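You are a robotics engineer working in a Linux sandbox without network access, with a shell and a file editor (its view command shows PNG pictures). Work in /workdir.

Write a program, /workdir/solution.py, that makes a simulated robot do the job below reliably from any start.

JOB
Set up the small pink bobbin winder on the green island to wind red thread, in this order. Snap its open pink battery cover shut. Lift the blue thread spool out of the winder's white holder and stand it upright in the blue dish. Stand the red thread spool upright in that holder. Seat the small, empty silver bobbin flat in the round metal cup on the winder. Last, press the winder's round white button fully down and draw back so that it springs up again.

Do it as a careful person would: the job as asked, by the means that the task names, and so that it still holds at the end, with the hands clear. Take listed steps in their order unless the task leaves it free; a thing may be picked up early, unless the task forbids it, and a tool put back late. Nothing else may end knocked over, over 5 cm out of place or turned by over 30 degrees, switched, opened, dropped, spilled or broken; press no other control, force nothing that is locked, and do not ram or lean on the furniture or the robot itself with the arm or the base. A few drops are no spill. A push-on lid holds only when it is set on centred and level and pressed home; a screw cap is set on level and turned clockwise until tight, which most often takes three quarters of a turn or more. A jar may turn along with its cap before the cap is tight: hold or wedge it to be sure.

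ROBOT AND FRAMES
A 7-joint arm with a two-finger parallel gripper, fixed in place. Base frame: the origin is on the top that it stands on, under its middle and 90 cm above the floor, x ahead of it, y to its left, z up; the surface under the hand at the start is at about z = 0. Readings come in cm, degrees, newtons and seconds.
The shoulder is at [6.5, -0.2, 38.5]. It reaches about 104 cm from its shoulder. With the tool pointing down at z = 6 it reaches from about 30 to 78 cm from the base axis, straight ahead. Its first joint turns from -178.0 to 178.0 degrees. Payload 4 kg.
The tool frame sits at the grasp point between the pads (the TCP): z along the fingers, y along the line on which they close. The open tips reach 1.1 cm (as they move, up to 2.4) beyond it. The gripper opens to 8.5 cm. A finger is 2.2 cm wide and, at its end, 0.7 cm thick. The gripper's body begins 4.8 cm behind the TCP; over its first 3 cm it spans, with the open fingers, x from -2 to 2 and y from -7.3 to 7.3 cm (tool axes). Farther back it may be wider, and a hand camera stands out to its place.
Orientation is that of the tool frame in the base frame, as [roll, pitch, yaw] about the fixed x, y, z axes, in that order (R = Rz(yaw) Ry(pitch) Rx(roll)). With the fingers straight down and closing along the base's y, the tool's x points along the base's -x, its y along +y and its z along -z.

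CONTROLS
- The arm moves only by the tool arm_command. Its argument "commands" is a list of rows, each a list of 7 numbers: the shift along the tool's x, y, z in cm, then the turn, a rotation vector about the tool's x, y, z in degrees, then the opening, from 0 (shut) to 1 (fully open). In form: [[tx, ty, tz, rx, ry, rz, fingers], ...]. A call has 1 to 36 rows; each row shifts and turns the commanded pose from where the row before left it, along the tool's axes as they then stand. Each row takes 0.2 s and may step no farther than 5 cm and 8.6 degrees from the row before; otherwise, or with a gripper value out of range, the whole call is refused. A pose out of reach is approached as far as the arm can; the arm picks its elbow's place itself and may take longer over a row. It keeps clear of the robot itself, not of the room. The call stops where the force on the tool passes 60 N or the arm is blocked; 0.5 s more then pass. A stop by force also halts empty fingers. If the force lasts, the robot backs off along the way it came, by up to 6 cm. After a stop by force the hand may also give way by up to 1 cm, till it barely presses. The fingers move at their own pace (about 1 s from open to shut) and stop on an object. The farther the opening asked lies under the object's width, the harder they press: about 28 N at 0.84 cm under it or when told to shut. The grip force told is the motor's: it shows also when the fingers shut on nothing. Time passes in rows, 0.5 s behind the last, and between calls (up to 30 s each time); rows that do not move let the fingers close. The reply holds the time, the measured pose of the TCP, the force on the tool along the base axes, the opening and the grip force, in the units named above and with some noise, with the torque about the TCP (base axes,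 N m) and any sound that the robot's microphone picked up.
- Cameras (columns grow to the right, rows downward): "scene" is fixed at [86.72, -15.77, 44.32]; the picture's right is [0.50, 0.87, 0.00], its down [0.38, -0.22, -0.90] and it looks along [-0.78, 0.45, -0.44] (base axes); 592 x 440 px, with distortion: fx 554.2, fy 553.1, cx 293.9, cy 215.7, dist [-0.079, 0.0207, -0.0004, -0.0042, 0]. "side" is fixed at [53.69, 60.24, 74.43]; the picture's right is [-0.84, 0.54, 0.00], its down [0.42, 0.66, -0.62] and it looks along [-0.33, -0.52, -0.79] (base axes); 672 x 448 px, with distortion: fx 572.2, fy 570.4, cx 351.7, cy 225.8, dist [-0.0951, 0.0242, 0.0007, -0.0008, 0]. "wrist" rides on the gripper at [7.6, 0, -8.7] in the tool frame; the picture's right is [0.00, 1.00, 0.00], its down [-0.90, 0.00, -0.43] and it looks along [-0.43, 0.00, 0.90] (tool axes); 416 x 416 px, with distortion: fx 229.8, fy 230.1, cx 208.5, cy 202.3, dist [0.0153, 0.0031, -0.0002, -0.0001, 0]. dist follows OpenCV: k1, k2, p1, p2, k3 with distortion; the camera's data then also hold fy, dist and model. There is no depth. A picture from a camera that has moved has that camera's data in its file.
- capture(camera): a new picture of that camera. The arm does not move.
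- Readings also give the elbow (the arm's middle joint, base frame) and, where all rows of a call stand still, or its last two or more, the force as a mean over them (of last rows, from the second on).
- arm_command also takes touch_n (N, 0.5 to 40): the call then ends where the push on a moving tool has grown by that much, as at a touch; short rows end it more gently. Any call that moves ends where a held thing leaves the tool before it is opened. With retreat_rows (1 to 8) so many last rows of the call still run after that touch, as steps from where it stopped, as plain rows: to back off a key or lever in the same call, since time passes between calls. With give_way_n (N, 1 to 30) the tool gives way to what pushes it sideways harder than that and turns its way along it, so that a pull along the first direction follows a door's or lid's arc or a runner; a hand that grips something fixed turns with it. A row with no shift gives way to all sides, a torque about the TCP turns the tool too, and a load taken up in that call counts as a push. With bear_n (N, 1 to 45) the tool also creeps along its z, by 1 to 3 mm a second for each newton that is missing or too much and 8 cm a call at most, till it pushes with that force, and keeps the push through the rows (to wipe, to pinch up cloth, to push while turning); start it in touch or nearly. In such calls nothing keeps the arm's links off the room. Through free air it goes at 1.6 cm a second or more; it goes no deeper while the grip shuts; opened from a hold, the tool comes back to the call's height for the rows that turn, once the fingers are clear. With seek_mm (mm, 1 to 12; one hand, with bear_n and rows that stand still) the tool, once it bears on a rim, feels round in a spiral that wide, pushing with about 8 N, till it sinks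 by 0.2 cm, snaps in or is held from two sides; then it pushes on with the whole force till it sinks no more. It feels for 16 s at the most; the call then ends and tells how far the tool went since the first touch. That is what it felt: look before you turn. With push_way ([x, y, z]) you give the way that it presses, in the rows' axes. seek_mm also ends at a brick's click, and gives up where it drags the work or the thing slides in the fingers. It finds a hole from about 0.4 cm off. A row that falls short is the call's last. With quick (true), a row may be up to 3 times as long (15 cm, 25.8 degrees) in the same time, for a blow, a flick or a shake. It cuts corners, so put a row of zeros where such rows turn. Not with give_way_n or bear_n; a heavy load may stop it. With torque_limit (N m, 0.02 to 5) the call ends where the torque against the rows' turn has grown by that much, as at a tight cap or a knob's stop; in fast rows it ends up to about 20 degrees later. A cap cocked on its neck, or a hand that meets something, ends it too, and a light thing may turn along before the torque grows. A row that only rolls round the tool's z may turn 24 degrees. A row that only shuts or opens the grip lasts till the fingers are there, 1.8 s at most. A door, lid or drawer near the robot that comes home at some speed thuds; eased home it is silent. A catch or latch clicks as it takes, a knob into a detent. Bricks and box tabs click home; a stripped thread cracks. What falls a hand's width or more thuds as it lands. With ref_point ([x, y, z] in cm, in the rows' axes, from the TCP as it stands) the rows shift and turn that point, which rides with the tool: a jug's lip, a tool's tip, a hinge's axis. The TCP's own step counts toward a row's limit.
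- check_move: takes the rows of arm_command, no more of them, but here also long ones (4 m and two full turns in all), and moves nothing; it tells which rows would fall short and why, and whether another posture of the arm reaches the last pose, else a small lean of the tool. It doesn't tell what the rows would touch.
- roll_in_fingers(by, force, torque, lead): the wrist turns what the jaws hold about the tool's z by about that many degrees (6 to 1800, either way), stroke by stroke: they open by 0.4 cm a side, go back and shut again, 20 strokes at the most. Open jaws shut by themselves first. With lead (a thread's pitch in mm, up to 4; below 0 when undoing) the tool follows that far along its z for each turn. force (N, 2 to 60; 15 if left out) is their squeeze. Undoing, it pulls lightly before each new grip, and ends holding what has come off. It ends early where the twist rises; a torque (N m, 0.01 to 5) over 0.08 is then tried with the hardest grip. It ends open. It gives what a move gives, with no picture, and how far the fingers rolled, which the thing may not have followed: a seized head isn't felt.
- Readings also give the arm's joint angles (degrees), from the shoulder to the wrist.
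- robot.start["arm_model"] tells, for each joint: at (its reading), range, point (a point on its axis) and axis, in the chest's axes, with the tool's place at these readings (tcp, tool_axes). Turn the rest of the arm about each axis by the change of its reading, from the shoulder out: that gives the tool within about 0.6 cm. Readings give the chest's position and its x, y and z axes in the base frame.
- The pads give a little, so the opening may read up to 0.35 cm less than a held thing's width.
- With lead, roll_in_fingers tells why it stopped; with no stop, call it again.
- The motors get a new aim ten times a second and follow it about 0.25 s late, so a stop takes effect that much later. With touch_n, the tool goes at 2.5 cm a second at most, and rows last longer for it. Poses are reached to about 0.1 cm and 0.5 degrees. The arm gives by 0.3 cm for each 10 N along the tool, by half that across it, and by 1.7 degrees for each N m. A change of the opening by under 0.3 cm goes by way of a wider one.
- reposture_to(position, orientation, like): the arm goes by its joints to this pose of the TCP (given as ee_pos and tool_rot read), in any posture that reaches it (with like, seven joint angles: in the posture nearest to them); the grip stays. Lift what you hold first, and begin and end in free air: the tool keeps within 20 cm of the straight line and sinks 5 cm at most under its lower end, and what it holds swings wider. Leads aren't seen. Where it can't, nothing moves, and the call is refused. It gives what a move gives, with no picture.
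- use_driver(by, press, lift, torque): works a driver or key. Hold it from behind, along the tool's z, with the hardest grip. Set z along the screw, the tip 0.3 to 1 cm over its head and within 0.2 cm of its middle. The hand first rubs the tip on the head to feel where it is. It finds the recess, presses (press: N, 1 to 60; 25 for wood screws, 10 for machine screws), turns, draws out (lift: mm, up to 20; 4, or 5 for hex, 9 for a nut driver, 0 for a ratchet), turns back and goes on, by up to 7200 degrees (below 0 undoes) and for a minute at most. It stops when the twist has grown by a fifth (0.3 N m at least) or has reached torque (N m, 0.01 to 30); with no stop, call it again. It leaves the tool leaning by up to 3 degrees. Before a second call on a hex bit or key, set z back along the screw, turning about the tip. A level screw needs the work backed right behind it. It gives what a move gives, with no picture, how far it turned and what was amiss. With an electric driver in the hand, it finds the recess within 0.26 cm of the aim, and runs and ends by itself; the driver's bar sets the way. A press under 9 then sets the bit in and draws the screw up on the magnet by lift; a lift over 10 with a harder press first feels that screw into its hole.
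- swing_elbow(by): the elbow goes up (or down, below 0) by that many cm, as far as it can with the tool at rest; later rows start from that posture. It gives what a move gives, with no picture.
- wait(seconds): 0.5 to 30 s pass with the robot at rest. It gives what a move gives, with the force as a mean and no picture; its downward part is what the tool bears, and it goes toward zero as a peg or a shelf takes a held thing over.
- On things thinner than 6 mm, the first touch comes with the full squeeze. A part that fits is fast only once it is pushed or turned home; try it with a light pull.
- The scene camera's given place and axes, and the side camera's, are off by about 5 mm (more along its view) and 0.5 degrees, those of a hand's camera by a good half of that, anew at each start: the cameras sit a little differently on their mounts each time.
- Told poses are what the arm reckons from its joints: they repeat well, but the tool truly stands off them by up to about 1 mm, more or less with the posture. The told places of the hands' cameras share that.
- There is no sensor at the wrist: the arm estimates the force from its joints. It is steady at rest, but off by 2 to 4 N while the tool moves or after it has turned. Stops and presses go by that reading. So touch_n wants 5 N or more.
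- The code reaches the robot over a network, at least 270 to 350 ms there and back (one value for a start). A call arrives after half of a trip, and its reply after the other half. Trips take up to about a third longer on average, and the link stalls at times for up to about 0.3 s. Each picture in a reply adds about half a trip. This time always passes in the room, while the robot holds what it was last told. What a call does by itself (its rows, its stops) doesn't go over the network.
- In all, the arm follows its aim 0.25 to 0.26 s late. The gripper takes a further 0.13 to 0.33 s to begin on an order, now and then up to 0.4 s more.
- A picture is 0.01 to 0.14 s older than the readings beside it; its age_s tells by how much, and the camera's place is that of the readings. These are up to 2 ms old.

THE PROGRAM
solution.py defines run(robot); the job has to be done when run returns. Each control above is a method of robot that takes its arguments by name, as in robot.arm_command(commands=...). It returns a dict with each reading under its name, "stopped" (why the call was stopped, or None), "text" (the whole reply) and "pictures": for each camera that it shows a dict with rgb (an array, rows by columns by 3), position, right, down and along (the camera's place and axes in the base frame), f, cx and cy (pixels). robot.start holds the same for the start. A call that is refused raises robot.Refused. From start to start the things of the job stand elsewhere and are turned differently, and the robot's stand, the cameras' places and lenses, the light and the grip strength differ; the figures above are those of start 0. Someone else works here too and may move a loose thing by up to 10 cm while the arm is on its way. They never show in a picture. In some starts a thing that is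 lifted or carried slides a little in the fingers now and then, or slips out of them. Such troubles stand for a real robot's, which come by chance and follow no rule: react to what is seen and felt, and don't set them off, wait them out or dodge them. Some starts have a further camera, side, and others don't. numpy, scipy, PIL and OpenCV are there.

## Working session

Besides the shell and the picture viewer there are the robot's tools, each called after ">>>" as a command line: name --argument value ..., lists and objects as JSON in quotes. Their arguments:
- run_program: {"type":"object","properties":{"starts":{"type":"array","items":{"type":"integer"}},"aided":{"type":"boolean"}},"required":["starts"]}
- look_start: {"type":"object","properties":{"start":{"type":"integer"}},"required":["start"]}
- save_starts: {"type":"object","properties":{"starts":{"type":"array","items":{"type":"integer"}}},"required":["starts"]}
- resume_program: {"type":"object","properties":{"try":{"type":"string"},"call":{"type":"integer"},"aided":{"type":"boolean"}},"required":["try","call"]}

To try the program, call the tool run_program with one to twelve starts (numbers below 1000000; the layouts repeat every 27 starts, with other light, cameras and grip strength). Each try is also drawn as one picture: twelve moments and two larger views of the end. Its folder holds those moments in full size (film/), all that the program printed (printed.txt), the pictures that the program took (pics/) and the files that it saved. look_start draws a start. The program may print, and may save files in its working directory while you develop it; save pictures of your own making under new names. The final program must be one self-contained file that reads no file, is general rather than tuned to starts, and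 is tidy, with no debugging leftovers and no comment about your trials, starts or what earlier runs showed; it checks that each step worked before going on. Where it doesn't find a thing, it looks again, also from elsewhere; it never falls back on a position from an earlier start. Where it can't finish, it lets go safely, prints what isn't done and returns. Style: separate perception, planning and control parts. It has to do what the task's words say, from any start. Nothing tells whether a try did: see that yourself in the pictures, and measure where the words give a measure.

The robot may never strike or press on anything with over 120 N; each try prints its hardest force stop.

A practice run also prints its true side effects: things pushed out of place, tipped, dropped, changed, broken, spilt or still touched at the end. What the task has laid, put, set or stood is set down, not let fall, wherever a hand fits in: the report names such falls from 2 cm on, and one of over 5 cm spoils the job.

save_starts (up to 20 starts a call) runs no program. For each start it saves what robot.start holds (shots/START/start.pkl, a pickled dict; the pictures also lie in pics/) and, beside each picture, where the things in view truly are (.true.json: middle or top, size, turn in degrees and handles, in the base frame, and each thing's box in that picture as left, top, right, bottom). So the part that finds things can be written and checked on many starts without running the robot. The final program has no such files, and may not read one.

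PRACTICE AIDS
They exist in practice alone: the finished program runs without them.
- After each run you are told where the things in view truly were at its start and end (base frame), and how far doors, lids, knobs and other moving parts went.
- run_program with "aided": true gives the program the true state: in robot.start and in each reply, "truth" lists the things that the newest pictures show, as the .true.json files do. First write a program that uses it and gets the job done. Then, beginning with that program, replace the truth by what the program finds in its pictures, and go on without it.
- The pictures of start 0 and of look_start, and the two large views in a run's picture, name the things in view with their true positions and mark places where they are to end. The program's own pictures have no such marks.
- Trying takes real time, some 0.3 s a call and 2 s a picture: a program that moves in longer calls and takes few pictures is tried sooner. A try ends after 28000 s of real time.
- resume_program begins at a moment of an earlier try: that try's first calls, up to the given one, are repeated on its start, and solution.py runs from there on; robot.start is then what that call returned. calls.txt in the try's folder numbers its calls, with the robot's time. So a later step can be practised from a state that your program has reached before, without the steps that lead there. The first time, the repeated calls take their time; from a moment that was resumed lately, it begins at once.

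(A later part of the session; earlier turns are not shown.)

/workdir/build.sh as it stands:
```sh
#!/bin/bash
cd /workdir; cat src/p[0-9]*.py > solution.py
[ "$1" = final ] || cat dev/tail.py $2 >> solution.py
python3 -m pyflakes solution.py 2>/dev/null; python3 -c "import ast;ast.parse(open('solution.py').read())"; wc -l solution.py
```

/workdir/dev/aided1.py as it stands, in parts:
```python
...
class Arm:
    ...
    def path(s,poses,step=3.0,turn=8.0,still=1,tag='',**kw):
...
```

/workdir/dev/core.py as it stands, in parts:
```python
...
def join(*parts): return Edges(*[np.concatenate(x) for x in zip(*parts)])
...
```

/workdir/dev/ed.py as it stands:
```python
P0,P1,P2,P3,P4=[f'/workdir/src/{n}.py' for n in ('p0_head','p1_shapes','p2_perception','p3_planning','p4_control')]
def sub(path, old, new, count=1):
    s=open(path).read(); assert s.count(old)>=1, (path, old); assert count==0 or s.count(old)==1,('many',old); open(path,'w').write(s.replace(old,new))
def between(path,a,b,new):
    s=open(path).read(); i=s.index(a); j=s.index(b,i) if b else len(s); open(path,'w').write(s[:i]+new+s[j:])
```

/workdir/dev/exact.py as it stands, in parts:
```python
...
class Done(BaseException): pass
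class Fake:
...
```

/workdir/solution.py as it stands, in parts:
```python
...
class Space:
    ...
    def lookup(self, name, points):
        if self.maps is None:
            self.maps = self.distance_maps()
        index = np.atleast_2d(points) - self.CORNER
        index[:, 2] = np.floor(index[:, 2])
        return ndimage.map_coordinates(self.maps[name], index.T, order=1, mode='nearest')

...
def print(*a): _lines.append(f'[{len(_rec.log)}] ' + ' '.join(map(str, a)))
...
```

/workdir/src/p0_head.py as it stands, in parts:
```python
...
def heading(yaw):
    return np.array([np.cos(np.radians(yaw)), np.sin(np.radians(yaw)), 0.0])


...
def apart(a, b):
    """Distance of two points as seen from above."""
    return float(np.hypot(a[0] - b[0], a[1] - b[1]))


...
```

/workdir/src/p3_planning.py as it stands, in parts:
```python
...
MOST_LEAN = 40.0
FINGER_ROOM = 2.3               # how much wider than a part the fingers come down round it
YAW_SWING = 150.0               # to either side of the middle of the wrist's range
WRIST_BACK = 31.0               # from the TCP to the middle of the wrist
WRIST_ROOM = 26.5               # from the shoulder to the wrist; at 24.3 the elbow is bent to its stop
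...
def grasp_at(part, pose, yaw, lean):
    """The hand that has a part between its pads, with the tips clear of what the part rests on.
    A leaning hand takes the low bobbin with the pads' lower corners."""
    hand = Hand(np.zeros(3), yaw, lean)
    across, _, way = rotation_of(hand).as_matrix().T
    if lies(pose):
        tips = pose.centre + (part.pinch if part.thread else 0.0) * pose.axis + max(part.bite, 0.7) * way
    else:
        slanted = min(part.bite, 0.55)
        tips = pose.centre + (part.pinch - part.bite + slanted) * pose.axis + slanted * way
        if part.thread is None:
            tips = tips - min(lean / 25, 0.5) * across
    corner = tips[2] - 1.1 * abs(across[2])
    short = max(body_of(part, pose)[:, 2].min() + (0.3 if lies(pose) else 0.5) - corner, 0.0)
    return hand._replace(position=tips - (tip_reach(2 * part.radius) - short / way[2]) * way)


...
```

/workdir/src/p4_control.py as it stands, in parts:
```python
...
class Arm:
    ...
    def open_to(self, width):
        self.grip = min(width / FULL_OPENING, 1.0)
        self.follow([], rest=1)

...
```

```bash
cd /workdir && sed -n 1,340p src/p4_control.py
```

```text
# ======================================================================= control

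class Setback(Exception):
    """A step went wrong in a way that another try may mend."""


class OutOfReach(Setback):
    """The arm can't get to any pose that would do."""


class Failure(Exception):
    """The job can't be finished."""


def camera_pose(picture):
    axes = np.array([picture['right'], picture['down'], picture['along']], float)
    return np.array(picture['position'], float), Rotation.from_matrix(axes.T)


class Arm:
    """Moves the tool through poses in the base frame and keeps track of the commanded one."""

    def __init__(self, robot):
        self.robot = robot
        self.grip = 1.0
        self.mount = np.zeros(6)        # the wrist camera's shift and turn on its mount
        self.offset = np.zeros(3)       # from the told TCP to where the camera's place puts it
        self.sounds = ''
        self.note(robot.start)
        self.hand = Hand(self.position, bearing(self.position - SHOULDER) + self.reply['joint angles'][6], 0.0)
        self.take_pose_as_it_is()
        place, turn = camera_pose(robot.start['pictures']['wrist'])
        self.tool_in_camera = turn.inv().apply(self.position - place), turn.inv() * self.tool[1]

    def note(self, reply):
        self.reply = reply
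        self.tool = reply['ee_pos'] + self.offset, Rotation.from_euler('xyz', reply['tool_rot'], degrees=True)

    @property
    def position(self):
        return self.tool[0]

    @property
    def opening(self):
        return float(self.reply['opening'])

    def rows(self, hands, step):
        position, rotation = self.aim
        rows = []
        for hand in hands:
            shift, turn = hand.position - position, (rotation.inv() * rotation_of(hand)).as_rotvec(degrees=True)
            count = int(max(np.linalg.norm(shift) / step, np.linalg.norm(turn) / 8.3)) + 1
            for _ in range(count):
                rows.append([float(x) for x in (*rotation.inv().apply(shift / count), *turn / count, self.grip)])
                rotation = rotation * Rotation.from_rotvec(turn / count, degrees=True)
            position = hand.position
        return rows

    def follow(self, hands, step=2.6, touch=None, rest=2):
        """Goes through the poses and tells whether it got to the last without being stopped."""
        rows = self.rows(hands, step) + [[0.0] * 6 + [self.grip]] * rest
        guard = {} if touch is None else {'touch_n': touch}
        self.sounds = ''
        for first in range(0, len(rows), 36):
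            self.note(self.robot.arm_command(commands=rows[first:first + 36], **guard))
            self.sounds += str(self.reply.get('heard') or '')
            if self.reply['stopped']:
                break
        if hands:
            self.hand, self.aim = hands[-1], tool_of(hands[-1])
        position, rotation = self.tool
        astray = np.linalg.norm(position - self.aim[0]) > 1.0 or (rotation.inv() * self.aim[1]).magnitude() > 0.07
        if self.reply['stopped'] or astray:
            self.take_pose_as_it_is()
            return False
        return True

    def take_pose_as_it_is(self):
        _, lean, yaw = self.reply['tool_rot']
        self.hand = Hand(self.position, self.hand.yaw + wrap(yaw - self.hand.yaw), lean)
        self.aim = self.tool

    def shift(self, by, **how):
        return self.follow([self.hand._replace(position=self.hand.position + by)], **how)

    def centre_on(self, point):
        """Takes out the last bit of level error between the measured TCP and a point."""
        for slack in (0.04, 0.05, 0.07):
            if apart(point, self.position) > slack:
                self.shift(at_height(point - self.position, 0), step=0.5)

    def open_to(self, width):
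        self.grip = min(width / FULL_OPENING, 1.0)
        self.follow([], rest=1)

    def reaches(self, hands):
        ends = hands[::max(len(hands) // 12, 1)] + hands[-1:]
        rows = []
        position, rotation = self.aim
        for hand in ends:
            turn = (rotation.inv() * rotation_of(hand)).as_rotvec(degrees=True)
            rows.append([float(x) for x in (*rotation.inv().apply(hand.position - position), *turn, self.grip)])
            position, rotation = tool_of(hand)
        return 'every row is in reach' in self.robot.check_move(commands=rows)['text']

    def take_up_posture(self, point):
        """Goes over a point with the elbow out to the left, where it can stay low."""
        self.follow([Hand(at_height(self.position, max(self.position[2], 33.0)), self.hand.yaw, 0.0)])
        direction = bearing(point - SHOULDER)
        hand = Hand(at_height(point, 31.0), direction - 90, 0.0)
        try:
            self.note(self.robot.reposture_to(
                position=[float(x) for x in hand.position], orientation=[180.0, 0.0, wrap(hand.yaw)],
                like=[direction + 45, 65.0, 75.0, 100.0, -60.0, 80.0, -30.0]))
        except self.robot.Refused:
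            return False
        self.hand = hand
        self.take_pose_as_it_is()
        return True

    def keep_elbow_low(self, rise):
        """Things may hang over the table, and the forearm has to pass over what stands on it."""
        height = self.reply['elbow'][2]
        if self.position[2] > 12 and (height + max(rise, 0) > 63 or height + min(rise, 0) < 37):
            self.note(self.robot.swing_elbow(by=float(51 - rise / 2 - height)))
            self.take_pose_as_it_is()

    def look(self):
        """A view of the wrist camera. From here on the tool's place is reckoned from the camera's."""
        picture = self.robot.capture(camera='wrist')['pictures']['wrist']
        place, turn = camera_pose(picture)
        position = place + turn.apply(self.tool_in_camera[0])
        change = position - self.position
        self.offset = self.offset + change
        self.hand = self.hand._replace(position=self.hand.position + change)
        self.aim = self.aim[0] + change, self.aim[1]
        self.tool = position, turn * self.tool_in_camera[1]
        return View(picture, self.tool, self.opening).remounted(self.mount).mask_fingers()


class Job:
    """The steps of the job. Each checks its outcome and can be begun again after a setback."""
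    TRIES = 8

    def __init__(self, robot):
        self.robot = robot
        self.arm = Arm(robot)
        self.space = Space()
        self.postured = False
        self.views = []                 # the latest pictures of the wrist camera
        self.winder = self.yaw = None   # the winder, and the hand's yaw for working on it
        self.dish = self.over_dish = None
        self.part = self.held = None    # the part in the hand, and its pose in the tool frame
        self.on_winder = {}             # parts that are to be taken off the winder, in its frame
        self.placed = set()             # parts that are in their seats, unless still in the hand
        self.pressed = False
        self.last_place = {}
        self.disturbed = set()          # parts that may no longer stand upright on the table
        self.dropped = False
        self.false_leads = []           # where a close look didn't bear out a sighting
        self.bumps = []                 # hand poses on the way to which something was touched

    def carry_out(self, step):
        for _ in range(self.TRIES):
            try:
                return step()
            except Setback as why:
                print(f'Setback: {why}.')
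                self.back_off()
        raise Failure('it went wrong too often')

    # ---- Moving.

    def check_hold(self):
        if self.held is not None and self.arm.opening < 2 * self.part.radius - 0.6:
            self.held, self.dropped = None, True
            self.disturbed.add(self.part)
            self.last_place[self.part] = at_height(self.arm.position, 0)
            raise Setback(f'the {self.part.name} slipped out of the fingers')

    def move(self, hands, **how):
        for leg in legs(self.arm.hand, hands):
            self.arm.keep_elbow_low(elbow_rise(self.arm.hand, leg[-1]))
            arrived = self.arm.follow(leg, **how) or not self.arm.reply['stopped'] and self.arm.follow(leg[-1:], **how)
            if self.arm.reply['stopped']:
                self.bumps.append(hands[-1])
            self.check_hold()
            if not arrived:
                self.postured &= bool(self.arm.reply['stopped'])
                raise Setback(f"the arm didn't get where it was sent ({self.arm.reply['stopped'] or 'out of reach'})")

    def rise_to(self, height):
        if self.arm.position[2] < height - 0.3:
            self.move([self.arm.hand._replace(position=at_height(self.arm.hand.position, height))], step=1.5)

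    def come_down_to(self, hand):
        """Straight down, and no further than the first touch."""
        self.move([raised(hand, self.arm.hand.position[2] - hand.position[2]), hand], step=1.0, touch=8)

    def back_off(self):
        """Goes straight up with whatever is held, and lets things come to rest."""
        if self.held is None and self.arm.grip == 0 and self.arm.opening > 0.5:
            self.arm.open_to(self.arm.opening + 1.0)
        self.arm.shift(max(NEAR_HEIGHT - self.arm.position[2], 1.0) * UP, step=1.5, rest=6)
        self.views = []
        if self.winder is not None:
            self.mend_posture(self.winder.centre)

    def mend_posture(self, place):
        self.postured = self.postured or self.arm.take_up_posture(place)

    def travel(self, goal):
        points = hand_points(self.arm.opening)
        if self.held is not None:
            points = np.vstack([points, body_of(self.part, self.held)])
        hands = plan_travel(self.space, self.arm.hand, goal, points)
        if hands[-1].position[2] < goal.position[2] + 2:
            return self.move(hands + [goal])
        self.move(hands)
        self.move([goal], step=1.0, touch=12)

    def first_in_reach(self, hands):
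        for hand in hands[:30]:
            height = max(self.arm.position[2], hand.position[2], NEAR_HEIGHT)
            if self.arm.reaches(route(self.arm.hand, hand, height) + [hand]):
                return hand
        self.postured = False
        raise OutOfReach('no pose for this is in reach')

    def ranked(self, options, points, above):
        return rank_by_room(self.space, options, points, self.arm.hand, above, self.bumps)

    # ---- Looking.

    def posts(self, view):
        return [] if self.held is None or view.tool is None else [post_of(self.part, from_frame(view.tool, self.held))]

    def look(self):
        view = self.arm.look()
        self.views = self.views[-4:] + [view]
        return view

    def map_room(self, view, *free):
        """Adds a view to the map. The bodies given are not to count as being in the way."""
        low = [(body, 0) for body in free]
        if self.winder is not None:
            low.append((np.array([self.winder.at(*c) for c in corners((-5, 5), (-8, 8), (0, 5))]), 8))
        if self.dish is not None:
            low.append((dish_body(self.dish), 6))
        self.space.carve(view, low)

    def look_from_above(self, place, earlier=()):
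        self.mend_posture(place if self.winder is None else self.winder.centre)
        if self.held is None and self.arm.opening < FULL_OPENING - 0.5:
            self.rise_to(LOOK_HEIGHT)
            self.arm.open_to(FULL_OPENING)
        cameras = [view.position for view in earlier]
        self.travel(self.first_in_reach(plan_looks(self.space, place, self.arm.hand, cameras, self.held is not None)))
        view = self.look()
        self.map_room(view)
        return view

    def fixed_views(self):
        views = [View(self.robot.capture(camera=name)['pictures'][name])
                 for name in self.robot.start['pictures'] if name != 'wrist']
        for view in views:
            self.space.note_table(view)
        return views

    def seek(self, name, sightings_in, last_place=None, enough=0.5):
        """Follows the best leads, then sweeps the table, till the wrist camera shows a thing well."""
        def on_table(views):
            return [lead for view in views for lead in sightings_in(view) if self.space.is_on_table(lead.place)]

        def worth(lead):
            return lead.score * 0.45 ** sum(apart(lead.place, place) < 6 for place in aims)

        def belief(sighting):
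            backing = [lead.score for lead in leads if lead.thing is not None and apart(lead.place, sighting.place) < 2.5]
            return sighting.score + min(sighting.score, 0.3 * max(backing, default=0.0))

        aims, looks = [], []
        leads = on_table(self.views) + ([] if last_place is None else [Sighting(0.6, last_place, None)])
        middle = next(p for p in (last_place, self.winder and self.winder.centre, 45 * heading(0)) if p is not None)
        for count in range(20):
            if count in (0, 2, 6, 12):
                leads += on_table(self.fixed_views())
            lead = max(leads, key=worth, default=None)
            place = lead.place if lead and worth(lead) > 0.2 else next_unsearched(self.space, aims, middle)
            if place is None:
                break
            try:
                view = self.look_from_above(place, [view for aim, view in looks if apart(aim, place) < 10])
            except OutOfReach:
                aims += [place] * 3
                continue
            aims.append(place)
            looks.append((place, view))
            found = sorted(on_table([view]), key=belief, reverse=True)
            print('seek', name, place.round(), [(round(s.score, 2), round(belief(s), 2), s.place.round(1)) for s in found[:2]])
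            if found and apart(found[0].place, place) < 12 and belief(found[0]) > enough:
                return found[0].thing, view
            leads += found
        raise Failure(f'the {name} was not found')

    def roomiest(self, options, points, place, views, free=(), above=-np.inf):
        """The best of the options for the hand; looks from further sides while the room is in doubt."""
        least = min(option.cost for option in options)
        while True:
            for view in views:
                self.map_room(view, *free)
            ranked = self.ranked(options, points, above)
            plain = any(ranked[0][0].lean == option.hand.lean for option in options if option.cost == least)
            if len(views) >= 4 or plain and ranked[0][1] >= 1.5:
                print('room', [(round(hand.yaw), hand.lean, round(float(room), 1)) for hand, room in ranked[:4]])
                return self.first_in_reach([hand for hand, room in ranked if room > min(ranked[0][1], 0.0) - 1.0])
            views.append(self.look_from_above(place, views))

    def scout(self, start, goal):
        """Looks over the way along which a part is to be carried, so that it can be carried low."""
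        for _ in range(2):
            hand, short = tightest(self.space, route(start, goal, NEAR_HEIGHT + 2), hand_points(3.0))
            if short <= 0:
                return
            self.look_from_above(hand.position, [view for view in self.views if view.position[2] > LOOK_HEIGHT])

    # ---- The winder.

    def find_winder(self, last_place=None):
        winder, view = self.seek('winder', winder_sightings, last_place, 0.5 if self.held is None else 0.4)
        self.yaw = min((wrist_yaw(winder.yaw + side, winder.centre)[0] for side in (-90, 90)),
                       key=lambda yaw: abs(yaw - middle_yaw(winder.centre)))
        return winder, view

    def survey(self):
        """Finds the winder, and by it how the wrist camera sits on its mount."""
        winder, high = self.find_winder()
        other_side = self.look_from_above(winder.centre, [high])
        turn = 85 if self.arm.hand.yaw > self.yaw else -85
        hands = [near_look(winder.centre, self.yaw + side, -3) for side in (turn, -turn, 0)]
```

```bash
cd /workdir && sed -n 341,700p src/p4_control.py
```

```text
        self.move([raised(hands[0], LOOK_HEIGHT - NEAR_HEIGHT)])
        views = [high]
        for hand in hands:
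            self.move(route(self.arm.hand, hand, NEAR_HEIGHT), touch=15, rest=3)
            views.append(self.look())
        winder, mount, support = calibrate(views, winder)
        print('calibrated', winder.pose.round(2), mount.round(2), round(support, 2))
        if support < 0.6:
            raise Setback("the winder doesn't look as it should")
        self.winder, self.arm.mount = winder, mount
        self.on_winder[BLUE_SPOOL] = into_frame(winder.frame, standing(BLUE_SPOOL, winder.holder))
        self.space.forget_all_but_table()
        self.views = [view.remounted(mount).mask_fingers() for view in [other_side] + views]
        for view in self.views:
            self.map_room(view)

    def over_winder(self, u, v, z=NEAR_HEIGHT):
        return Hand(self.winder.at(u, v, z), self.yaw, 0.0)

    def track_winder(self, view):
        """Brings the winder's place up to date; looks for it anew if it has been moved."""
        winder, support = refit_winder(view, self.winder, self.posts(view))
        if support < 0.6:
            shifted, better = refit_winder(view, self.winder, self.posts(view), loose=True)
            if better > support + 0.1:
                winder, support = shifted, better
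        print('winder', round(support, 2), (winder.pose - self.winder.pose).round(2))
        if support > 0.45:
            self.winder = winder
            return
        self.back_off()
        self.winder, _ = self.find_winder(self.winder.centre)
        raise Setback("the winder wasn't where it had been")

    def shut_cover(self):
        """Pushes the open cover over with the shut fingers, then presses it home."""
        tip = tip_reach(0)
        self.travel(self.over_winder(0.1, -1.3))
        self.track_winder(self.look())
        self.arm.open_to(0)
        self.come_down_to(self.over_winder(0.1, -1.3, 7.3 + tip))
        self.move([self.over_winder(Winder.HINGE_U - 0.7 + 2 * np.sin(a), -1.3, 5.45 + tip + 2 * np.cos(a))
                   for a in np.radians(np.linspace(0, 80, 7))], step=0.3, rest=0)
        clicked = 'click' in self.arm.sounds
        self.move([self.over_winder(3.0, Winder.COVER_V, Winder.COVER_TOP + 1.2 + tip)], step=1.0, rest=0)
        self.arm.shift(-2.1 * UP, step=0.1, touch=12)
        home = clicked or 'click' in self.arm.sounds or self.arm.position[2] - tip < Winder.COVER_TOP + 0.05
        self.rise_to(NEAR_HEIGHT)
        self.arm.open_to(FULL_OPENING)
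        self.move([eased(self.over_winder(5.5, -1.5))], touch=12)
        if not (home and cover_looks_shut(self.look(), self.winder)):
            raise Setback("the cover didn't snap shut")

    def press_button(self):
        """One press starts the winder and lights its lamp; a second would stop it again."""
        if not self.pressed:
            self.travel(Hand(at_height(self.winder.button, NEAR_HEIGHT), self.yaw, 0.0))
            self.track_winder(self.look())
            self.arm.open_to(0)
            above = Hand(self.winder.button + (tip_reach(0) + 0.8) * UP, self.yaw, 0.0)
            self.come_down_to(above)
            self.arm.centre_on(above.position)
            self.arm.shift(-2.6 * UP, step=0.1, touch=36)
            self.pressed = 'click' in self.arm.sounds
            self.rise_to(NEAR_HEIGHT)
            self.arm.open_to(FULL_OPENING)
        self.travel(near_look(self.winder.lamp, self.yaw, 0))
        lit = lamp_is_lit(self.look(), self.winder)
        print('button', self.pressed, lit)
        if not (self.pressed or lit):
            raise Setback("the button didn't go down")

    # ---- Picking up.

    def pick_up(self, part, goal):
        """Leaves the part in the hand, held so that the hand can stand it upright at about goal."""
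        if self.held is None:
            if part in self.on_winder:
                pose = from_frame(self.winder.frame, self.on_winder[part])
                hand = self.grasp_on_winder(part, pose)
            else:
                pose, hand = self.find_grasp(part, goal.lean)
            self.scout(hand, goal._replace(lean=max(hand.lean, 0.0)))
            self.last_place[part] = pose.centre
            self.grip(part, top_chosen(part, pose, hand.yaw), hand)
        self.check_grip()

    def ways_to(self, part, pose):
        return ways_at_winder(lambda yaw, lean: grasp_at(part, pose, yaw, lean), self.yaw, (0.0, 10.0, 20.0))

    def grasp_on_winder(self, part, pose):
        if tilt_of(pose) < 10:
            return self.first_in_reach(self.ways_to(part, pose))
        return self.first_in_reach([hand for hand, _ in self.ranked(grasp_options(part, pose), hand_points(5.0), 10.0)])

    def find_grasp(self, part, least_lean):
        def odds(place):
            way = apart(place, self.last_place.get(part, place))
            return 0.55 ** sum(apart(place, lead) < 2.5 for lead in self.false_leads) / (1 + (way / 70) ** 2)

        def sightings_in(view):
            found = part_sightings(view, part, self.winder, self.dish, part in self.disturbed)
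            return [sighting._replace(score=sighting.score * odds(sighting.place)) for sighting in found]

        self.space.forget_loose_things()
        pose, view = self.seek(part.name, sightings_in, self.last_place.get(part))
        self.false_leads.append(pose.centre)
        views = [view, self.look_from_above(pose.centre, [view])]
        if part in self.disturbed:
            pose = self.make_out(part, pose.centre, views)
        if self.winder.covers(pose.centre):
            return pose, self.grasp_on_winder(part, pose)
        options, above = grasp_options(part, pose, least_lean), -np.inf
        if self.dish is not None and apart(pose.centre, self.dish) < DISH_RADIUS:
            options, above = [option for option in grasp_options(part, pose) if option.hand.lean == 0], 7.5
        points = hand_points(2 * part.radius + FINGER_ROOM)
        return pose, self.roomiest(options, points, pose.centre, views, [body_of(part, pose, 0.3)], above)

    def make_out(self, part, place, high_views):
        """How a part stands, leans or lies, from close looks at it."""
        views = []
        for _ in range(3):
            options = close_look_options(place, [view.position for view in views])
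            hands = [hand for hand, room in self.ranked(options, hand_points(FULL_OPENING), -np.inf) if room > 1]
            if hands:
                self.travel(self.first_in_reach(hands))
                views.append(self.look())
        pose, support = locate_part(views if len(views) > 1 else views + high_views, part, place, 3.0)
        print('located', len(views), pose.centre.round(2), round(tilt_of(pose)), round(bearing(pose.axis)), round(support, 2))
        if support < 0.5:
            raise Setback(f"the {part.name} can't be made out")
        return pose

    def grip(self, part, pose, hand):
        width = 2 * part.radius
        self.arm.open_to(width + FINGER_ROOM)
        self.travel(raised(hand, 8.0 if hand.position[2] < 6 else 6.0))
        view, on_winder = self.look(), self.winder.covers(pose.centre)
        if on_winder:
            self.track_winder(view)
        sighting = follow_part(view, part, pose, by_colour=bool(part.thread) or not (on_winder or lies(pose)))
        print('hover', part.name, round(sighting.score, 2), (sighting.place - pose.centre).round(2), round(hand.yaw), hand.lean)
        if sighting.score < 0.3:
            self.give_up_place(part)
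            raise Setback(f"the {part.name} isn't where it was")
        self.false_leads = []
        hand = grasp_at(part, sighting.thing, hand.yaw, hand.lean)
        self.come_down_to(hand)
        pose, support = fit_part([self.look()], part, sighting.thing, (0.3, 0.03 if part.thread else 0.01, 0.1))
        print('pre', round(support, 2), (pose.centre - sighting.place).round(2))
        if support < 0.4:
            raise Setback(f"the {part.name} isn't between the fingers")
        self.arm.centre_on(grasp_at(part, pose, hand.yaw, hand.lean).position)
        self.arm.open_to(0)
        self.give_up_place(part)
        if abs(self.arm.opening - width) > 0.45:
            self.disturbed.add(part)
            raise Setback(f"the fingers didn't close on the {part.name}")
        self.part, self.held = part, held_in(self.arm.tool, pose)
        self.rise_to(self.arm.position[2] + max(CARRY_HEIGHT - body_of(part, pose)[:, 2].min(), 2.0))

    def give_up_place(self, part):
        if self.on_winder.pop(part, None):
            self.disturbed.add(part)

    def check_grip(self):
        """A new picture. Notes a part that has slid, and takes it anew if it has swung too far."""
        view = self.look()
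        held, support = fit_held(view, self.part, self.held)
        print('held', round(support, 2), (held.centre - self.held.centre).round(2), round(upright_lean(held), 1))
        if support > 0.45:
            self.held = held
        if not -20 < upright_lean(self.held) < MOST_LEAN - 2:
            self.put_aside()
            raise Setback(f'the {self.part.name} has to be taken anew')
        return view

    # ---- Setting down.

    def lower_till_touch(self, most):
        """The height of the held part's foot where it, or the hand, comes down on something."""
        touched = not self.arm.shift(-most * UP, step=0.12, touch=5)
        self.check_hold()
        return foot_of(self.part, from_frame(self.arm.tool, self.held))[2] if touched else -np.inf

    def release(self):
        self.held = None
        self.last_place[self.part] = self.arm.position
        self.arm.open_to(2 * self.part.radius + 1.5)
        self.rise_to(NEAR_HEIGHT)

    def put_aside(self):
        """Puts the held part down on open table."""
        self.rise_to(NEAR_HEIGHT)
        points = hand_points(2 * self.part.radius + FINGER_ROOM)
        options = aside_options(self.space, self.part, self.held, self.arm.hand, points)
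        hand = self.first_in_reach([hand for hand, _ in self.ranked(options, points, -np.inf)])
        self.travel(raised(hand, 6.0))
        self.come_down_to(raised(hand, 1.5))
        self.lower_till_touch(3.0)
        self.disturbed.add(self.part)
        self.placed.discard(self.part)
        self.release()

    def seat(self, seat_of, rim, play):
        """Lowers the held part into a seat of the winder, feeling round if it lands on the rim."""
        def over_seat(height, yaw):
            return placing(self.part, self.held, at_height(seat_of(self.winder), height), yaw)

        try:
            ways = ways_at_winder(lambda yaw, _: over_seat(rim, yaw), self.yaw, [upright_lean(self.held)])
            hand = raised(self.first_in_reach(ways), CARRY_HEIGHT - rim)
        except OutOfReach:
            self.put_aside()
            raise
        self.travel(hand)
        self.track_winder(self.check_grip())
        floor = seat_of(self.winder)[2]
        for offset in feeling_pattern(hand.yaw, play):
            self.move([over_seat(rim + 0.5, hand.yaw)], step=1.0, touch=8)
            self.placed.add(self.part)
            self.track_winder(self.check_grip())
            above = over_seat(rim + 0.5, hand.yaw)
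            if abs(above.lean - self.arm.hand.lean) > 1.5 or abs(above.position[2] - self.arm.position[2]) > 0.2:
                self.move([above], step=0.5)
            self.arm.centre_on(above.position + offset)
            foot = self.lower_till_touch(rim + 0.5 - floor + 0.9)
            print(self.part.name, 'stopped', (foot_of(self.part, from_frame(self.arm.tool, self.held)) - seat_of(self.winder)).round(2))
            if -0.6 < foot - floor < 0.35 * (rim - floor):
                return self.release()
        self.put_aside()
        raise Setback(f"the {self.part.name} didn't go into its seat")

    def check_seat(self, part, seat, play):
        """Looks from two sides whether a part stands straight and all the way down in its seat."""
        self.arm.open_to(FULL_OPENING)
        views = []
        for side in (0, -90 if self.yaw > middle_yaw(seat) else 90):
            self.move(route(self.arm.hand, near_look(seat, self.yaw + side, 3), NEAR_HEIGHT))
            views.append(self.look())
        if is_seated(views, part, seat, play):
            return
        self.placed.discard(part)
        self.disturbed.add(part)
        pose, support = locate_part(views, part, standing(part, seat).centre, 2.0)
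        if support > 0.5 and self.winder.covers(pose.centre):
            self.on_winder[part] = into_frame(self.winder.frame, pose)
        raise Setback(f"the {part.name} doesn't sit right")

    def part_to_winder(self, part, seat_of, rim, play):
        if self.held is not None or part not in self.placed:
            self.pick_up(part, self.ways_to(part, standing(part, seat_of(self.winder)))[0])
            self.seat(seat_of, rim, play)
        self.check_seat(part, seat_of(self.winder), play)

    def red_spool_to_holder(self):
        self.part_to_winder(RED_SPOOL, lambda winder: winder.holder, Winder.HOLDER_RIM, Winder.HOLDER_PLAY)

    def bobbin_to_cup(self):
        self.part_to_winder(BOBBIN, lambda winder: winder.cup, Winder.CUP_RIM, Winder.CUP_PLAY)

    def find_dish(self):
        """Finds the dish and a hand pose that has room to stand a spool in it."""
        self.space.forget_loose_things()
        self.dish, view = self.seek('dish', lambda view: dish_sightings(view, self.posts(view)), self.dish)
        spool = standing(BLUE_SPOOL, self.dish)
        options = [Option(grasp_at(BLUE_SPOOL, spool, yaw, 0.0), 0.0) for yaw in range(0, 360, 15)]
        hand = self.roomiest(options, hand_points(5.0), self.dish, [view], above=7.5)
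        self.over_dish = hand._replace(position=at_height(self.dish, NEAR_HEIGHT))

    def track_dish(self, view):
        found = dish_sightings(view, self.posts(view))
        print('dish', [(round(s.score, 2), (s.place - self.dish).round(2)) for s in found])
        if not found or found[0].score < 0.3 or apart(found[0].place, self.dish) > 2:
            self.over_dish = None
            raise Setback("the dish isn't where it was")
        self.dish = found[0].thing

    def blue_spool_to_dish(self):
        def over_floor(height):
            return placing(BLUE_SPOOL, self.held, self.dish + height * UP, self.over_dish.yaw)

        if self.over_dish is None:
            self.find_dish()
        self.pick_up(BLUE_SPOOL, self.over_dish)
        self.travel(over_floor(CARRY_HEIGHT - DISH_FLOOR))
        for height in (4.2, 1.2):
            self.track_dish(self.check_grip())
            self.come_down_to(over_floor(height))
        self.track_dish(self.look())
        foot = self.lower_till_touch(2.8)
        print('blue stopped', round(foot - DISH_FLOOR, 2))
        if abs(foot - DISH_FLOOR) > 1.2:
            raise Setback("the blue spool didn't come down on the dish's floor")
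        self.release()
        self.check_dish()

    def check_dish(self):
        view = self.look()
        self.track_dish(view)
        sighting = follow_part(view, BLUE_SPOOL, standing(BLUE_SPOOL, self.dish), 3.0)
        print('in dish', round(sighting.score, 2), (sighting.place - self.dish).round(2))
        if sighting.score < 0.4:
            raise Setback("the blue spool doesn't stand in the dish")

    def make_sure_of_dish(self):
        """Something that was dropped since may have knocked the blue spool over."""
        if self.dropped:
            try:
                self.travel(self.over_dish)
                self.check_dish()
            except Setback:
                self.carry_out(self.blue_spool_to_dish)

    def withdraw(self):
        """Puts down what is still held and lifts the hand clear."""
        try:
            if self.held is not None:
                self.put_aside()
        except Setback:
            if self.held is not None:
                self.arm.shift(-self.arm.position[2] * UP, step=0.4, touch=5)
                self.arm.open_to(2 * self.part.radius + 1.5)
        self.arm.shift(max(24 - self.arm.position[2], 0.0) * UP, step=1.5)


def run(robot):
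    job = Job(robot)
    steps = [('find the winder', job.survey),
             ('shut the battery cover', job.shut_cover),
             ('stand the blue spool in the dish', job.blue_spool_to_dish),
             ('stand the red spool in the holder', job.red_spool_to_holder),
             ('seat the bobbin in the cup', job.bobbin_to_cup),
             ('make sure that the blue spool still stands', job.make_sure_of_dish),
             ('press the button', job.press_button)]
    try:
        while steps:
            job.carry_out(steps[0][1])
            steps.pop(0)
        print('The winder is set up.')
    except (Failure, robot.Refused) as why:
        print(f"Gave up, as {why}. Not done: {', '.join(name for name, _ in steps)}.")
    job.withdraw()
```

```bash
cd /workdir && ls runs | tail -8; ls runs/019*; cat dev/x_lay.py dev/tail.py dev/exact.py; cat runs/019*46*/notes.txt | head -80
```

```text
017_start57
017_start59
017_start60
017_start67
018_start46
018_start57
019_start46
019_start57
runs/019_start46:
calls.txt
film
film.png
notes.txt
pics
printed.txt
rec.pkl
solution.py

runs/019_start57:
calls.txt
film
film.png
notes.txt
pics
printed.txt
rec.pkl
solution.py
# lays parts on their side before the normal step takes them
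_pick = Job.pick_up; _done = set()
def _pick_up(self, part, goal):
    global upright_lean
    if part not in _done and part.name in LAY:
        _done.add(part)
        _pick(self, part, goal._replace(lean=25.0) if part is BOBBIN else goal)
        real = upright_lean; upright_lean = lambda held: -50.0
        try: self.put_aside()
        finally: upright_lean = real
        print('LAID', part.name, self.arm.position.round(1)); self.dropped = True
        raise Setback('laid down for the test')
    return _pick(self, part, goal)
Job.pick_up = _pick_up
LAY = ('blue spool', 'red spool', 'bobbin')


# ---- development wrapper: records every call for offline replay
import pickle as _pickle, traceback as _tb, builtins as _b
_run = run
class _Rec:
    def __init__(s, robot): s._r = robot; s.start = robot.start; s.Refused = robot.Refused; s.log = []
    def __getattr__(s, name):
        def call(**kw):
            try: r = getattr(s._r, name)(**kw)
            except s._r.Refused as e:
                s.log.append((name, kw, str(e))); raise
            s.log.append((name, kw, dict(r))); return r
        return call
_lines = []
def print(*a): _lines.append(f'[{len(_rec.log)}] ' + ' '.join(map(str, a)))
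def run(robot):
    global _rec
    _rec = _Rec(robot)
    try: _run(_rec)
    except Exception: print(_tb.format_exc())
    _pickle.dump((dict(robot.start), _rec.log), open('rec.pkl', 'wb')); open('notes.txt', 'w').write('\n'.join(_lines) + '\n')
# exact replay with the run's own program: exact(run) -> module dict, with hooks
import pickle,traceback,numpy as np
class Done(BaseException): pass
class Fake:
    class Refused(Exception): pass
    def __init__(s,run):
        s.start,s.log=pickle.load(open(f'/workdir/runs/{run}/rec.pkl','rb')); s.i=0
    def __getattr__(s,name):
        def call(**kw):
            if s.i>=len(s.log): raise Done('end of log')
            n,k,r=s.log[s.i]
            if n!=name: raise Done(f'diverged at {s.i+1}: {name} vs {n}')
            s.i+=1
            if isinstance(r,str): raise s.Refused(r)
            return r
        return call
def exact(run):
    """gives the program's globals and a list of (call, view, held, winder, part) after each tracking of the winder"""
    src=open(f'/workdir/runs/{run}/solution.py').read().split('# ---- development wrapper')[0]
    G={'print':lambda *a:None}; exec(src,G); f=Fake(run); out=[]; allv={}
    J=G['Job']; tw=J.track_winder; lk=J.look
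    def track(self,view):
        tw(self,view); out.append((f.i,view,self.held,self.winder,self.part))
    def look(self):
        v=lk(self); allv[f.i]=v; return v
    J.track_winder=track; J.look=look
    try: G['run'](f)
    except Done as e: print(e)
    return G,out,allv
[9] seek winder [31.  9.  0.] [(0.85, 1.08, array([30.4,  9. ,  0. ]))]
[21] calibrated [ 30.55   9.05 360.04] [-0.01 -0.01  0.27 -0.09  0.19  0.06] 0.9
[23] winder 0.76 [-0.02  0.01 -0.08]
[37] seek dish [46.  6.  0.] [(1.0, 1.3, array([45.9,  6.2,  0.4]))]
[46] room [(-75, 0.0, 5.1), (-60, 0.0, 4.6), (-90, 0.0, 5.3), (-105, 0.0, 5.2)]
[53] winder 0.66 [ 0.01  0.03 -0.14]
[53] hover blue spool 0.9 [0.01 0.   0.  ] -30 10.0
[55] pre 0.8 [-0.03  0.01  0.01]
[59] held 0.94 [ 0.01  0.03 -0.  ] 10.5
[69] LAID blue spool [ 47.  -14.3  14.5]
[69] Setback: laid down for the test.
[78] seek blue spool [ 47. -14.   5.] [(0.91, 0.91, array([ 47.3, -14.6,   1.4])), (0.27, 0.27, array([49.1, 10.4,  2.9]))]
[95] located 3 [ 47.39 -14.55   1.39] 90 84 0.94
[106] room [(-96, -50.0, -0.7), (-96, 0.0, -0.7), (84, 0.0, -0.7)]
[116] hover blue spool 0.98 [-0.06 -0.02 -0.  ] -96 -50.0
[117] Setback: the arm didn't get where it was sent (stopped in row 6: the force on the tool changed by as much as was asked; the commanded pose now lies on the row's line, as far along as the tool got).
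[126] seek blue spool [ 47. -15.   1.] [(0.89, 0.89, array([ 47.3, -14.6,   1.4])), (0.3, 0.3, array([48.5, 10.5,  2.9]))]
[151] located 3 [ 47.39 -14.56   1.43] 90 84 0.93
[161] room [(-96, -50.0, -0.5), (-96, 0.0, -0.4), (84, 0.0, -0.4)]
[170] hover blue spool 0.98 [-0.06  0.02 -0.  ] -96 -50.0
[171] Setback: the arm didn't get where it was sent (stopped in row 6: the force on the tool changed by as much as was asked; the commanded pose now lies on the row's line, as far along as the tool got).
[180] seek blue spool [ 46. -18.   1.] [(0.89, 0.89, array([ 47.4, -14.6,   1.4])), (0.24, 0.24, array([49.4, 10. ,  2.9]))]
[200] located 3 [ 47.37 -14.58   1.46] 90 84 0.94
[209] room [(-96, 0.0, -0.5), (-96, -50.0, -0.5), (84, 0.0, -0.5)]
[216] hover blue spool 1.0 [ 0.01  0.   -0.  ] -96 0.0
[217] Setback: the arm didn't get where it was sent (stopped in row 6: the force on the tool changed by as much as was asked; the commanded pose now lies on the row's line, as far along as the tool got).
[225] seek blue spool [ 47. -15.   1.] [(0.91, 1.07, array([ 47.4, -14.6,   1.4])), (0.31, 0.31, array([48.8, 10.3,  2.9]))]
[244] located 3 [ 47.37 -14.54   1.44] 90 84 0.93
[252] room [(-96, -50.0, -0.5), (-96, 0.0, -0.4), (84, 0.0, -0.4)]
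[260] hover blue spool 1.0 [-0.05  0.01 -0.  ] -96 -50.0
[261] Setback: the arm didn't get where it was sent (stopped in row 6: the force on the tool changed by as much as was asked; the commanded pose now lies on the row's line, as far along as the tool got).
[269] seek blue spool [ 47. -15.   1.] [(0.91, 0.91, array([ 47.4, -14.6,   1.4])), (0.3, 0.3, array([48.8, 10.3,  2.9]))]
[288] located 3 [ 47.36 -14.54   1.43] 90 84 0.93
[296] room [(-96, 0.0, -0.5), (84, 0.0, -0.5), (-96, -50.0, -0.5)]
[303] hover blue spool 1.0 [ 0.03  0.01 -0.  ] -96 0.0
[304] Setback: the arm didn't get where it was sent (stopped in row 6: the force on the tool changed by as much as was asked; the commanded pose now lies on the row's line, as far along as the tool got).
[312] seek blue spool [ 47. -15.   1.] [(0.86, 1.03, array([ 47.4, -14.6,   1.4])), (0.3, 0.3, array([49. , 10.3,  2.9]))]
[331] located 3 [ 47.38 -14.54   1.41] 90 84 0.94
[339] room [(84, 0.0, -0.5), (-96, -50.0, -0.5), (-96, 0.0, -0.5)]
[349] hover blue spool 0.98 [-0.02 -0.01  0.  ] 84 0.0
[350] Setback: the arm didn't get where it was sent (stopped in row 7: the force on the tool changed by as much as was asked; the commanded pose now lies on the row's line, as far along as the tool got).
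[358] seek blue spool [ 47. -15.   1.] [(0.89, 1.06, array([ 47.3, -14.4,   1.4])), (0.09, 0.09, array([40.6,  6.1,  2.9]))]
[376] located 3 [ 47.37 -14.56   1.41] 90 84 0.98
[385] room [(-96, -50.0, -0.5), (-96, 0.0, -0.4), (84, 0.0, -0.4)]
[392] hover blue spool 0.96 [-0.03  0.02 -0.  ] -96 -50.0
[393] Setback: the arm didn't get where it was sent (stopped in row 6: the force on the tool changed by as much as was asked; the commanded pose now lies on the row's line, as far along as the tool got).
[394] Gave up, as it went wrong too often. Not done: stand the blue spool in the dish, stand the red spool in the holder, seat the bobbin in the cup, make sure that the blue spool still stands, press the button.
```

```bash
cd /workdir && cat > dev/t50.py <<'E'
import sys; sys.path.insert(0,'/workdir/dev')
from exact import *
import cv2
run=sys.argv[1]
src=open(f'/workdir/runs/{run}/solution.py').read().split('# ---- development wrapper')[0]
hook=open(f'/workdir/runs/{run}/solution.py').read().split('# lays parts')[1]
G={'print':lambda *a:None}; exec(src,G); exec('#'+hook,G); f=Fake(run)
ao=G['aside_options']
def hooked(space,part,held,current,points):
    r=ao(space,part,held,current,points)
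    h=(space.taken.sum(axis=2))
    sub=h[45+25:45+70,100-35:100+20]
    for i,row in enumerate(sub): print('%3d '%(i+25)+''.join('.' if v==0 else (str(v) if v<10 else '#') for v in row))
    print(space.lookup('anything',np.array([47.,-14,0])),space.lookup('anything',np.array([47.,-16,0])))
    raise Done('x')
G['aside_options']=hooked
try: G['run'](f)
except Done as e: print(e)
E
python3 dev/t50.py 019_start46; cat shots/19/pics/*scene.true.json 2>/dev/null | head -c 1500
```

```text
 25 ####################987654321.........11...1111111111..
 26 #####################8654321.........4432.24444433332..
 27 #####################964321.........24551.35555544433..
 28 #####################98521..........35653266666555543..
 29 #####################9863...........35665777776666543..
 30 ####################987652..........35668888887776543..
 31 ####################9865431.........35788888888876643..
 32 ###################98765432.........35888888888877543..
 33 ##################9876543221........36888888888876554..
 34 #################98765432112........35777777766666543..
 35 ############99889876543211111........5555555555555542..
 36 #############86776654321....1...........2224.1331......
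 37 #############9753345321................................
 38 ##############964211321................................
 39 #############987531....................................
 40 ############98765421...................144443..........
 41 ############97654321..................45666544.........
 42 ###########98765321..................4566666554........
 43 ###########9765432.....21...........466666666543.......
 44 ###########9654321....221...........566666666654.......
 45 ###########964321.....5342.........2666666666654.......
 46 ###########96421......452..........2566666666664.......
 47 ###########9641....................2566666666664.......
 48 ###########9641....................1556666666654.......
 49 ###########9641.....................455566665553.......
 50 ###########9641......................4555555554........
 51 ###########8641......................145555554.........
 52 ##########98641........................345441..........
 53 ###########8641........................................
 54 ###########9641........................................
 55 ############852..............2.........................
 56 #############73.......................................1
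 57 #############852.....................................13
 58 ################51..................................246
 59 ###################6....................3333331....2456
 60 #################3............11......567888886...23456
 61 ################63.....4.35765543323862456789##8.123456
 62 ################852.....937877655##########79#99.123456
 63 #################73.....1879888#################7122456
 64 #################852.....7#######################123456
 65 ##################741....2#######################823456
 66 ##################963111117#######################53456
 67 ###################85333336########################3456
 68 ####################6565555#########################456
 69 ####################87787777########################556
[0.9] [2.6969]
x
{"time_s": 0.0, "things": [{"name": "winder battery cover", "centre": [32.3, 6.0, 7.2], "handles": [[32.2, 6.0, 8.3]], "moves": "turns", "axis": [0.0, -1.0, 0.0], "pivot": [32.0, 6.0, 5.3], "now": 90.0, "shut_open": [0.0, 90.0], "box": [281, 232, 297, 254]}, {"name": "thread spool", "centre": [28.8, 4.5, 6.1], "size": [2.9, 2.8, 5.0], "yaw": 0.0, "tilt": 0, "foot_top_z": [3.6, 8.6], "box": [302, 231, 317, 252]}, {"name": "button dish", "centre": [46.1, 6.2, 1.8], "size": [12.0, 11.4, 3.6], "yaw": 129.0, "tilt": 0, "foot_top_z": [0.0, 3.6], "box": [199, 243, 256, 275]}, {"name": "thread spool", "centre": [44.6, -11.9, 2.5], "size": [2.9, 2.8, 5.0], "yaw": -36.0, "tilt": 0, "foot_top_z": [0.0, 5.0], "box": [254, 222, 266, 245]}, {"name": "winder spool holder", "top": [28.8, 4.5, 3.6], "size": [3.4, 3.4], "yaw": 90.0}, {"name": "empty bobbin", "centre": [27.8, 29.6, 0.6], "size": [2.0, 2.0, 1.2], "yaw": 173.0, "tilt": 0, "foot_top_z": [0.0, 1.2], "box": [277, 314, 289, 326]}, {"name": "inside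 of the winder spindle", "top": [28.8, 13.5, 4.1], "size": [2.4, 2.4], "yaw": 90.0}, {"name": "winder button", "centre": [33.0, 13.8, 3.9], "handles": [[33.0, 13.8, 4.1]], "moves": "slides", "axis": [0.0, 0.0, -1.0], "now": -0.0, "shut_open": [0.0, 0.3], "box": [273, 264, 284, 270]}, {"name": "heat press switch", "centre": [68.6, 8.9, 15.9], "handles": [[68.6, 9.1, 16.4]], "moves": "turns", "axis": [1.0, 0.0, 0.0], "pivot": [68.6, 8.5, 15.0], "now": -0.0, "shut_open": [0.0, 50.0], "box": [11
```

```bash
cd /workdir && cat > /tmp/e1.py <<'E'
from ed import *
sub(P3,"""        tips = pose.centre + (part.pinch if part.thread else 0.0) * pose.axis + max(part.bite, 0.7) * way
""","""        tips = pose.centre - (part.pinch if part.thread else 0.0) * heading(yaw) + max(part.bite, 0.7) * way
""")
sub(P3,"""FINGER_ROOM = 2.3               # how much wider than a part the fingers come down round it
""","""FINGER_ROOM = 2.3               # how much wider than a part the fingers come down round it
LEAST_FINGER_ROOM = 1.0         # the same, where they have touched something before
""")
sub(P4,"""        width = 2 * part.radius
        self.arm.open_to(width + FINGER_ROOM)
""","""        width = 2 * part.radius
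        tight = any(apart(bump.position, hand.position) < 3 for bump in self.bumps)
        self.arm.open_to(width + (LEAST_FINGER_ROOM if tight else FINGER_ROOM))
""")
sub(P4,"    TRIES = 8\n","    TRIES = 10\n")
E
PYTHONPATH=dev python3 /tmp/e1.py && ./build.sh && cat dev/notes.sh dev/brief.sh && grep -h "Setback" runs/01[0-6]*/notes.txt | sed 's/^\[[0-9]*\] //' | cut -c1-80 | sort | uniq -c | sort -rn
```

```text
1859 solution.py
#!/bin/bash
# brief notes of a batch: notes.sh NNN
for d in /workdir/runs/$1_start*; do python3 - $d <<'P'
import sys,re,pickle
L=open(sys.argv[1]+'/notes.txt').read().split('\n'); out=[]; mins={}
for l in L:
    m=re.match(r'\[(\d+)\] (held|pre|winder|dish|hover|in dish|calibrated|seat) ?(.*)',l)
    if m:
        k=m[2]; v=re.findall(r'-?\d+\.\d*',m[3]); 
        if k=='calibrated': v=v[-1:]
        v=float(v[0]) if v else 0.; mins[k]=min(mins.get(k,9),v)
        if k=='held':
            d=[abs(float(x)) for x in re.findall(r'-?\d+\.\d*',m[3])[1:4]]
            if max(d)>0.15: out.append(l)
        if v>=0.55 or k=='dish' and v>.3: continue
    if re.match(r'\[\d+\] seek',l):
        v=re.findall(r'\((\d\.\d+),',l)
        if v and float(v[0])>0.6: continue
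        l=l.replace('array','').replace('  ',' ')
    if re.match(r'\[\d+\] room',l):
        v=re.findall(r'\((-?\d+), (\S+), (\S+?)\)',l)
        if v and float(v[0][1])==0 and float(v[0][2])>=1.5: continue
        l=l[:l.index(')')+1]
    if 'stopped' in l and 'Setback' not in l:
        d=[abs(float(x)) for x in re.findall(r'-?\d+\.\d*',l)]
        if max(d)<0.16: continue
    if l and 'button True True' not in l and 'is set up' not in l: out.append(l)
s,_=pickle.load(open(sys.argv[1]+'/rec.pkl','rb'))
print('==',sys.argv[1].split('/')[-1],'OK' if any('is set up' in l for l in L) else 'FAILED','' if 'side' in s['pictures'] else 'no side cam',' '.join(f'{k[:4]} {v}' for k,v in mins.items()))
if out: print('\n'.join(x[:170] for x in out))
P
done
#!/bin/bash
for d in /workdir/runs/$1_start*; do echo == $d; sed 's/array//g; s/  */ /g' $d/notes.txt | grep -vE "\] (winder|calibr|dish|seek|pre 0.[6-9]|held 0.[6-9][0-9]? \[ ?-?0.[01]|hover .* (0.[6-9]|1.0))" | sed -E 's/(room \[[^)]*\)).*/\1/' | cut -c1-130 | tr '\n' ';' | cut -c1-${2:-2600}; echo; done
     12 Setback: the arm didn't get where it was sent (out of reach).
      8 Setback: the arm didn't get where it was sent (stopped in row 16: the force on t
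      8 Setback: no pose for this is in reach.
      3 Setback: the red spool isn't between the fingers.
      3 Setback: the arm didn't get where it was sent (stopped in row 3: the arm was blo
      2 Setback: the red spool slipped out of the fingers.
      2 Setback: the bobbin slipped out of the fingers.
      2 Setback: the bobbin isn't where it was.
      1 Setback: the bobbin isn't between the fingers.
      1 Setback: the bobbin doesn't sit right.
      1 Setback: the arm didn't get where it was sent (stopped in row 14: the force on t
      1 Setback: the arm didn't get where it was sent (stopped in row 13: the arm was bl
      1 Setback: the arm didn't get where it was sent (stopped in row 10: the arm was bl
```

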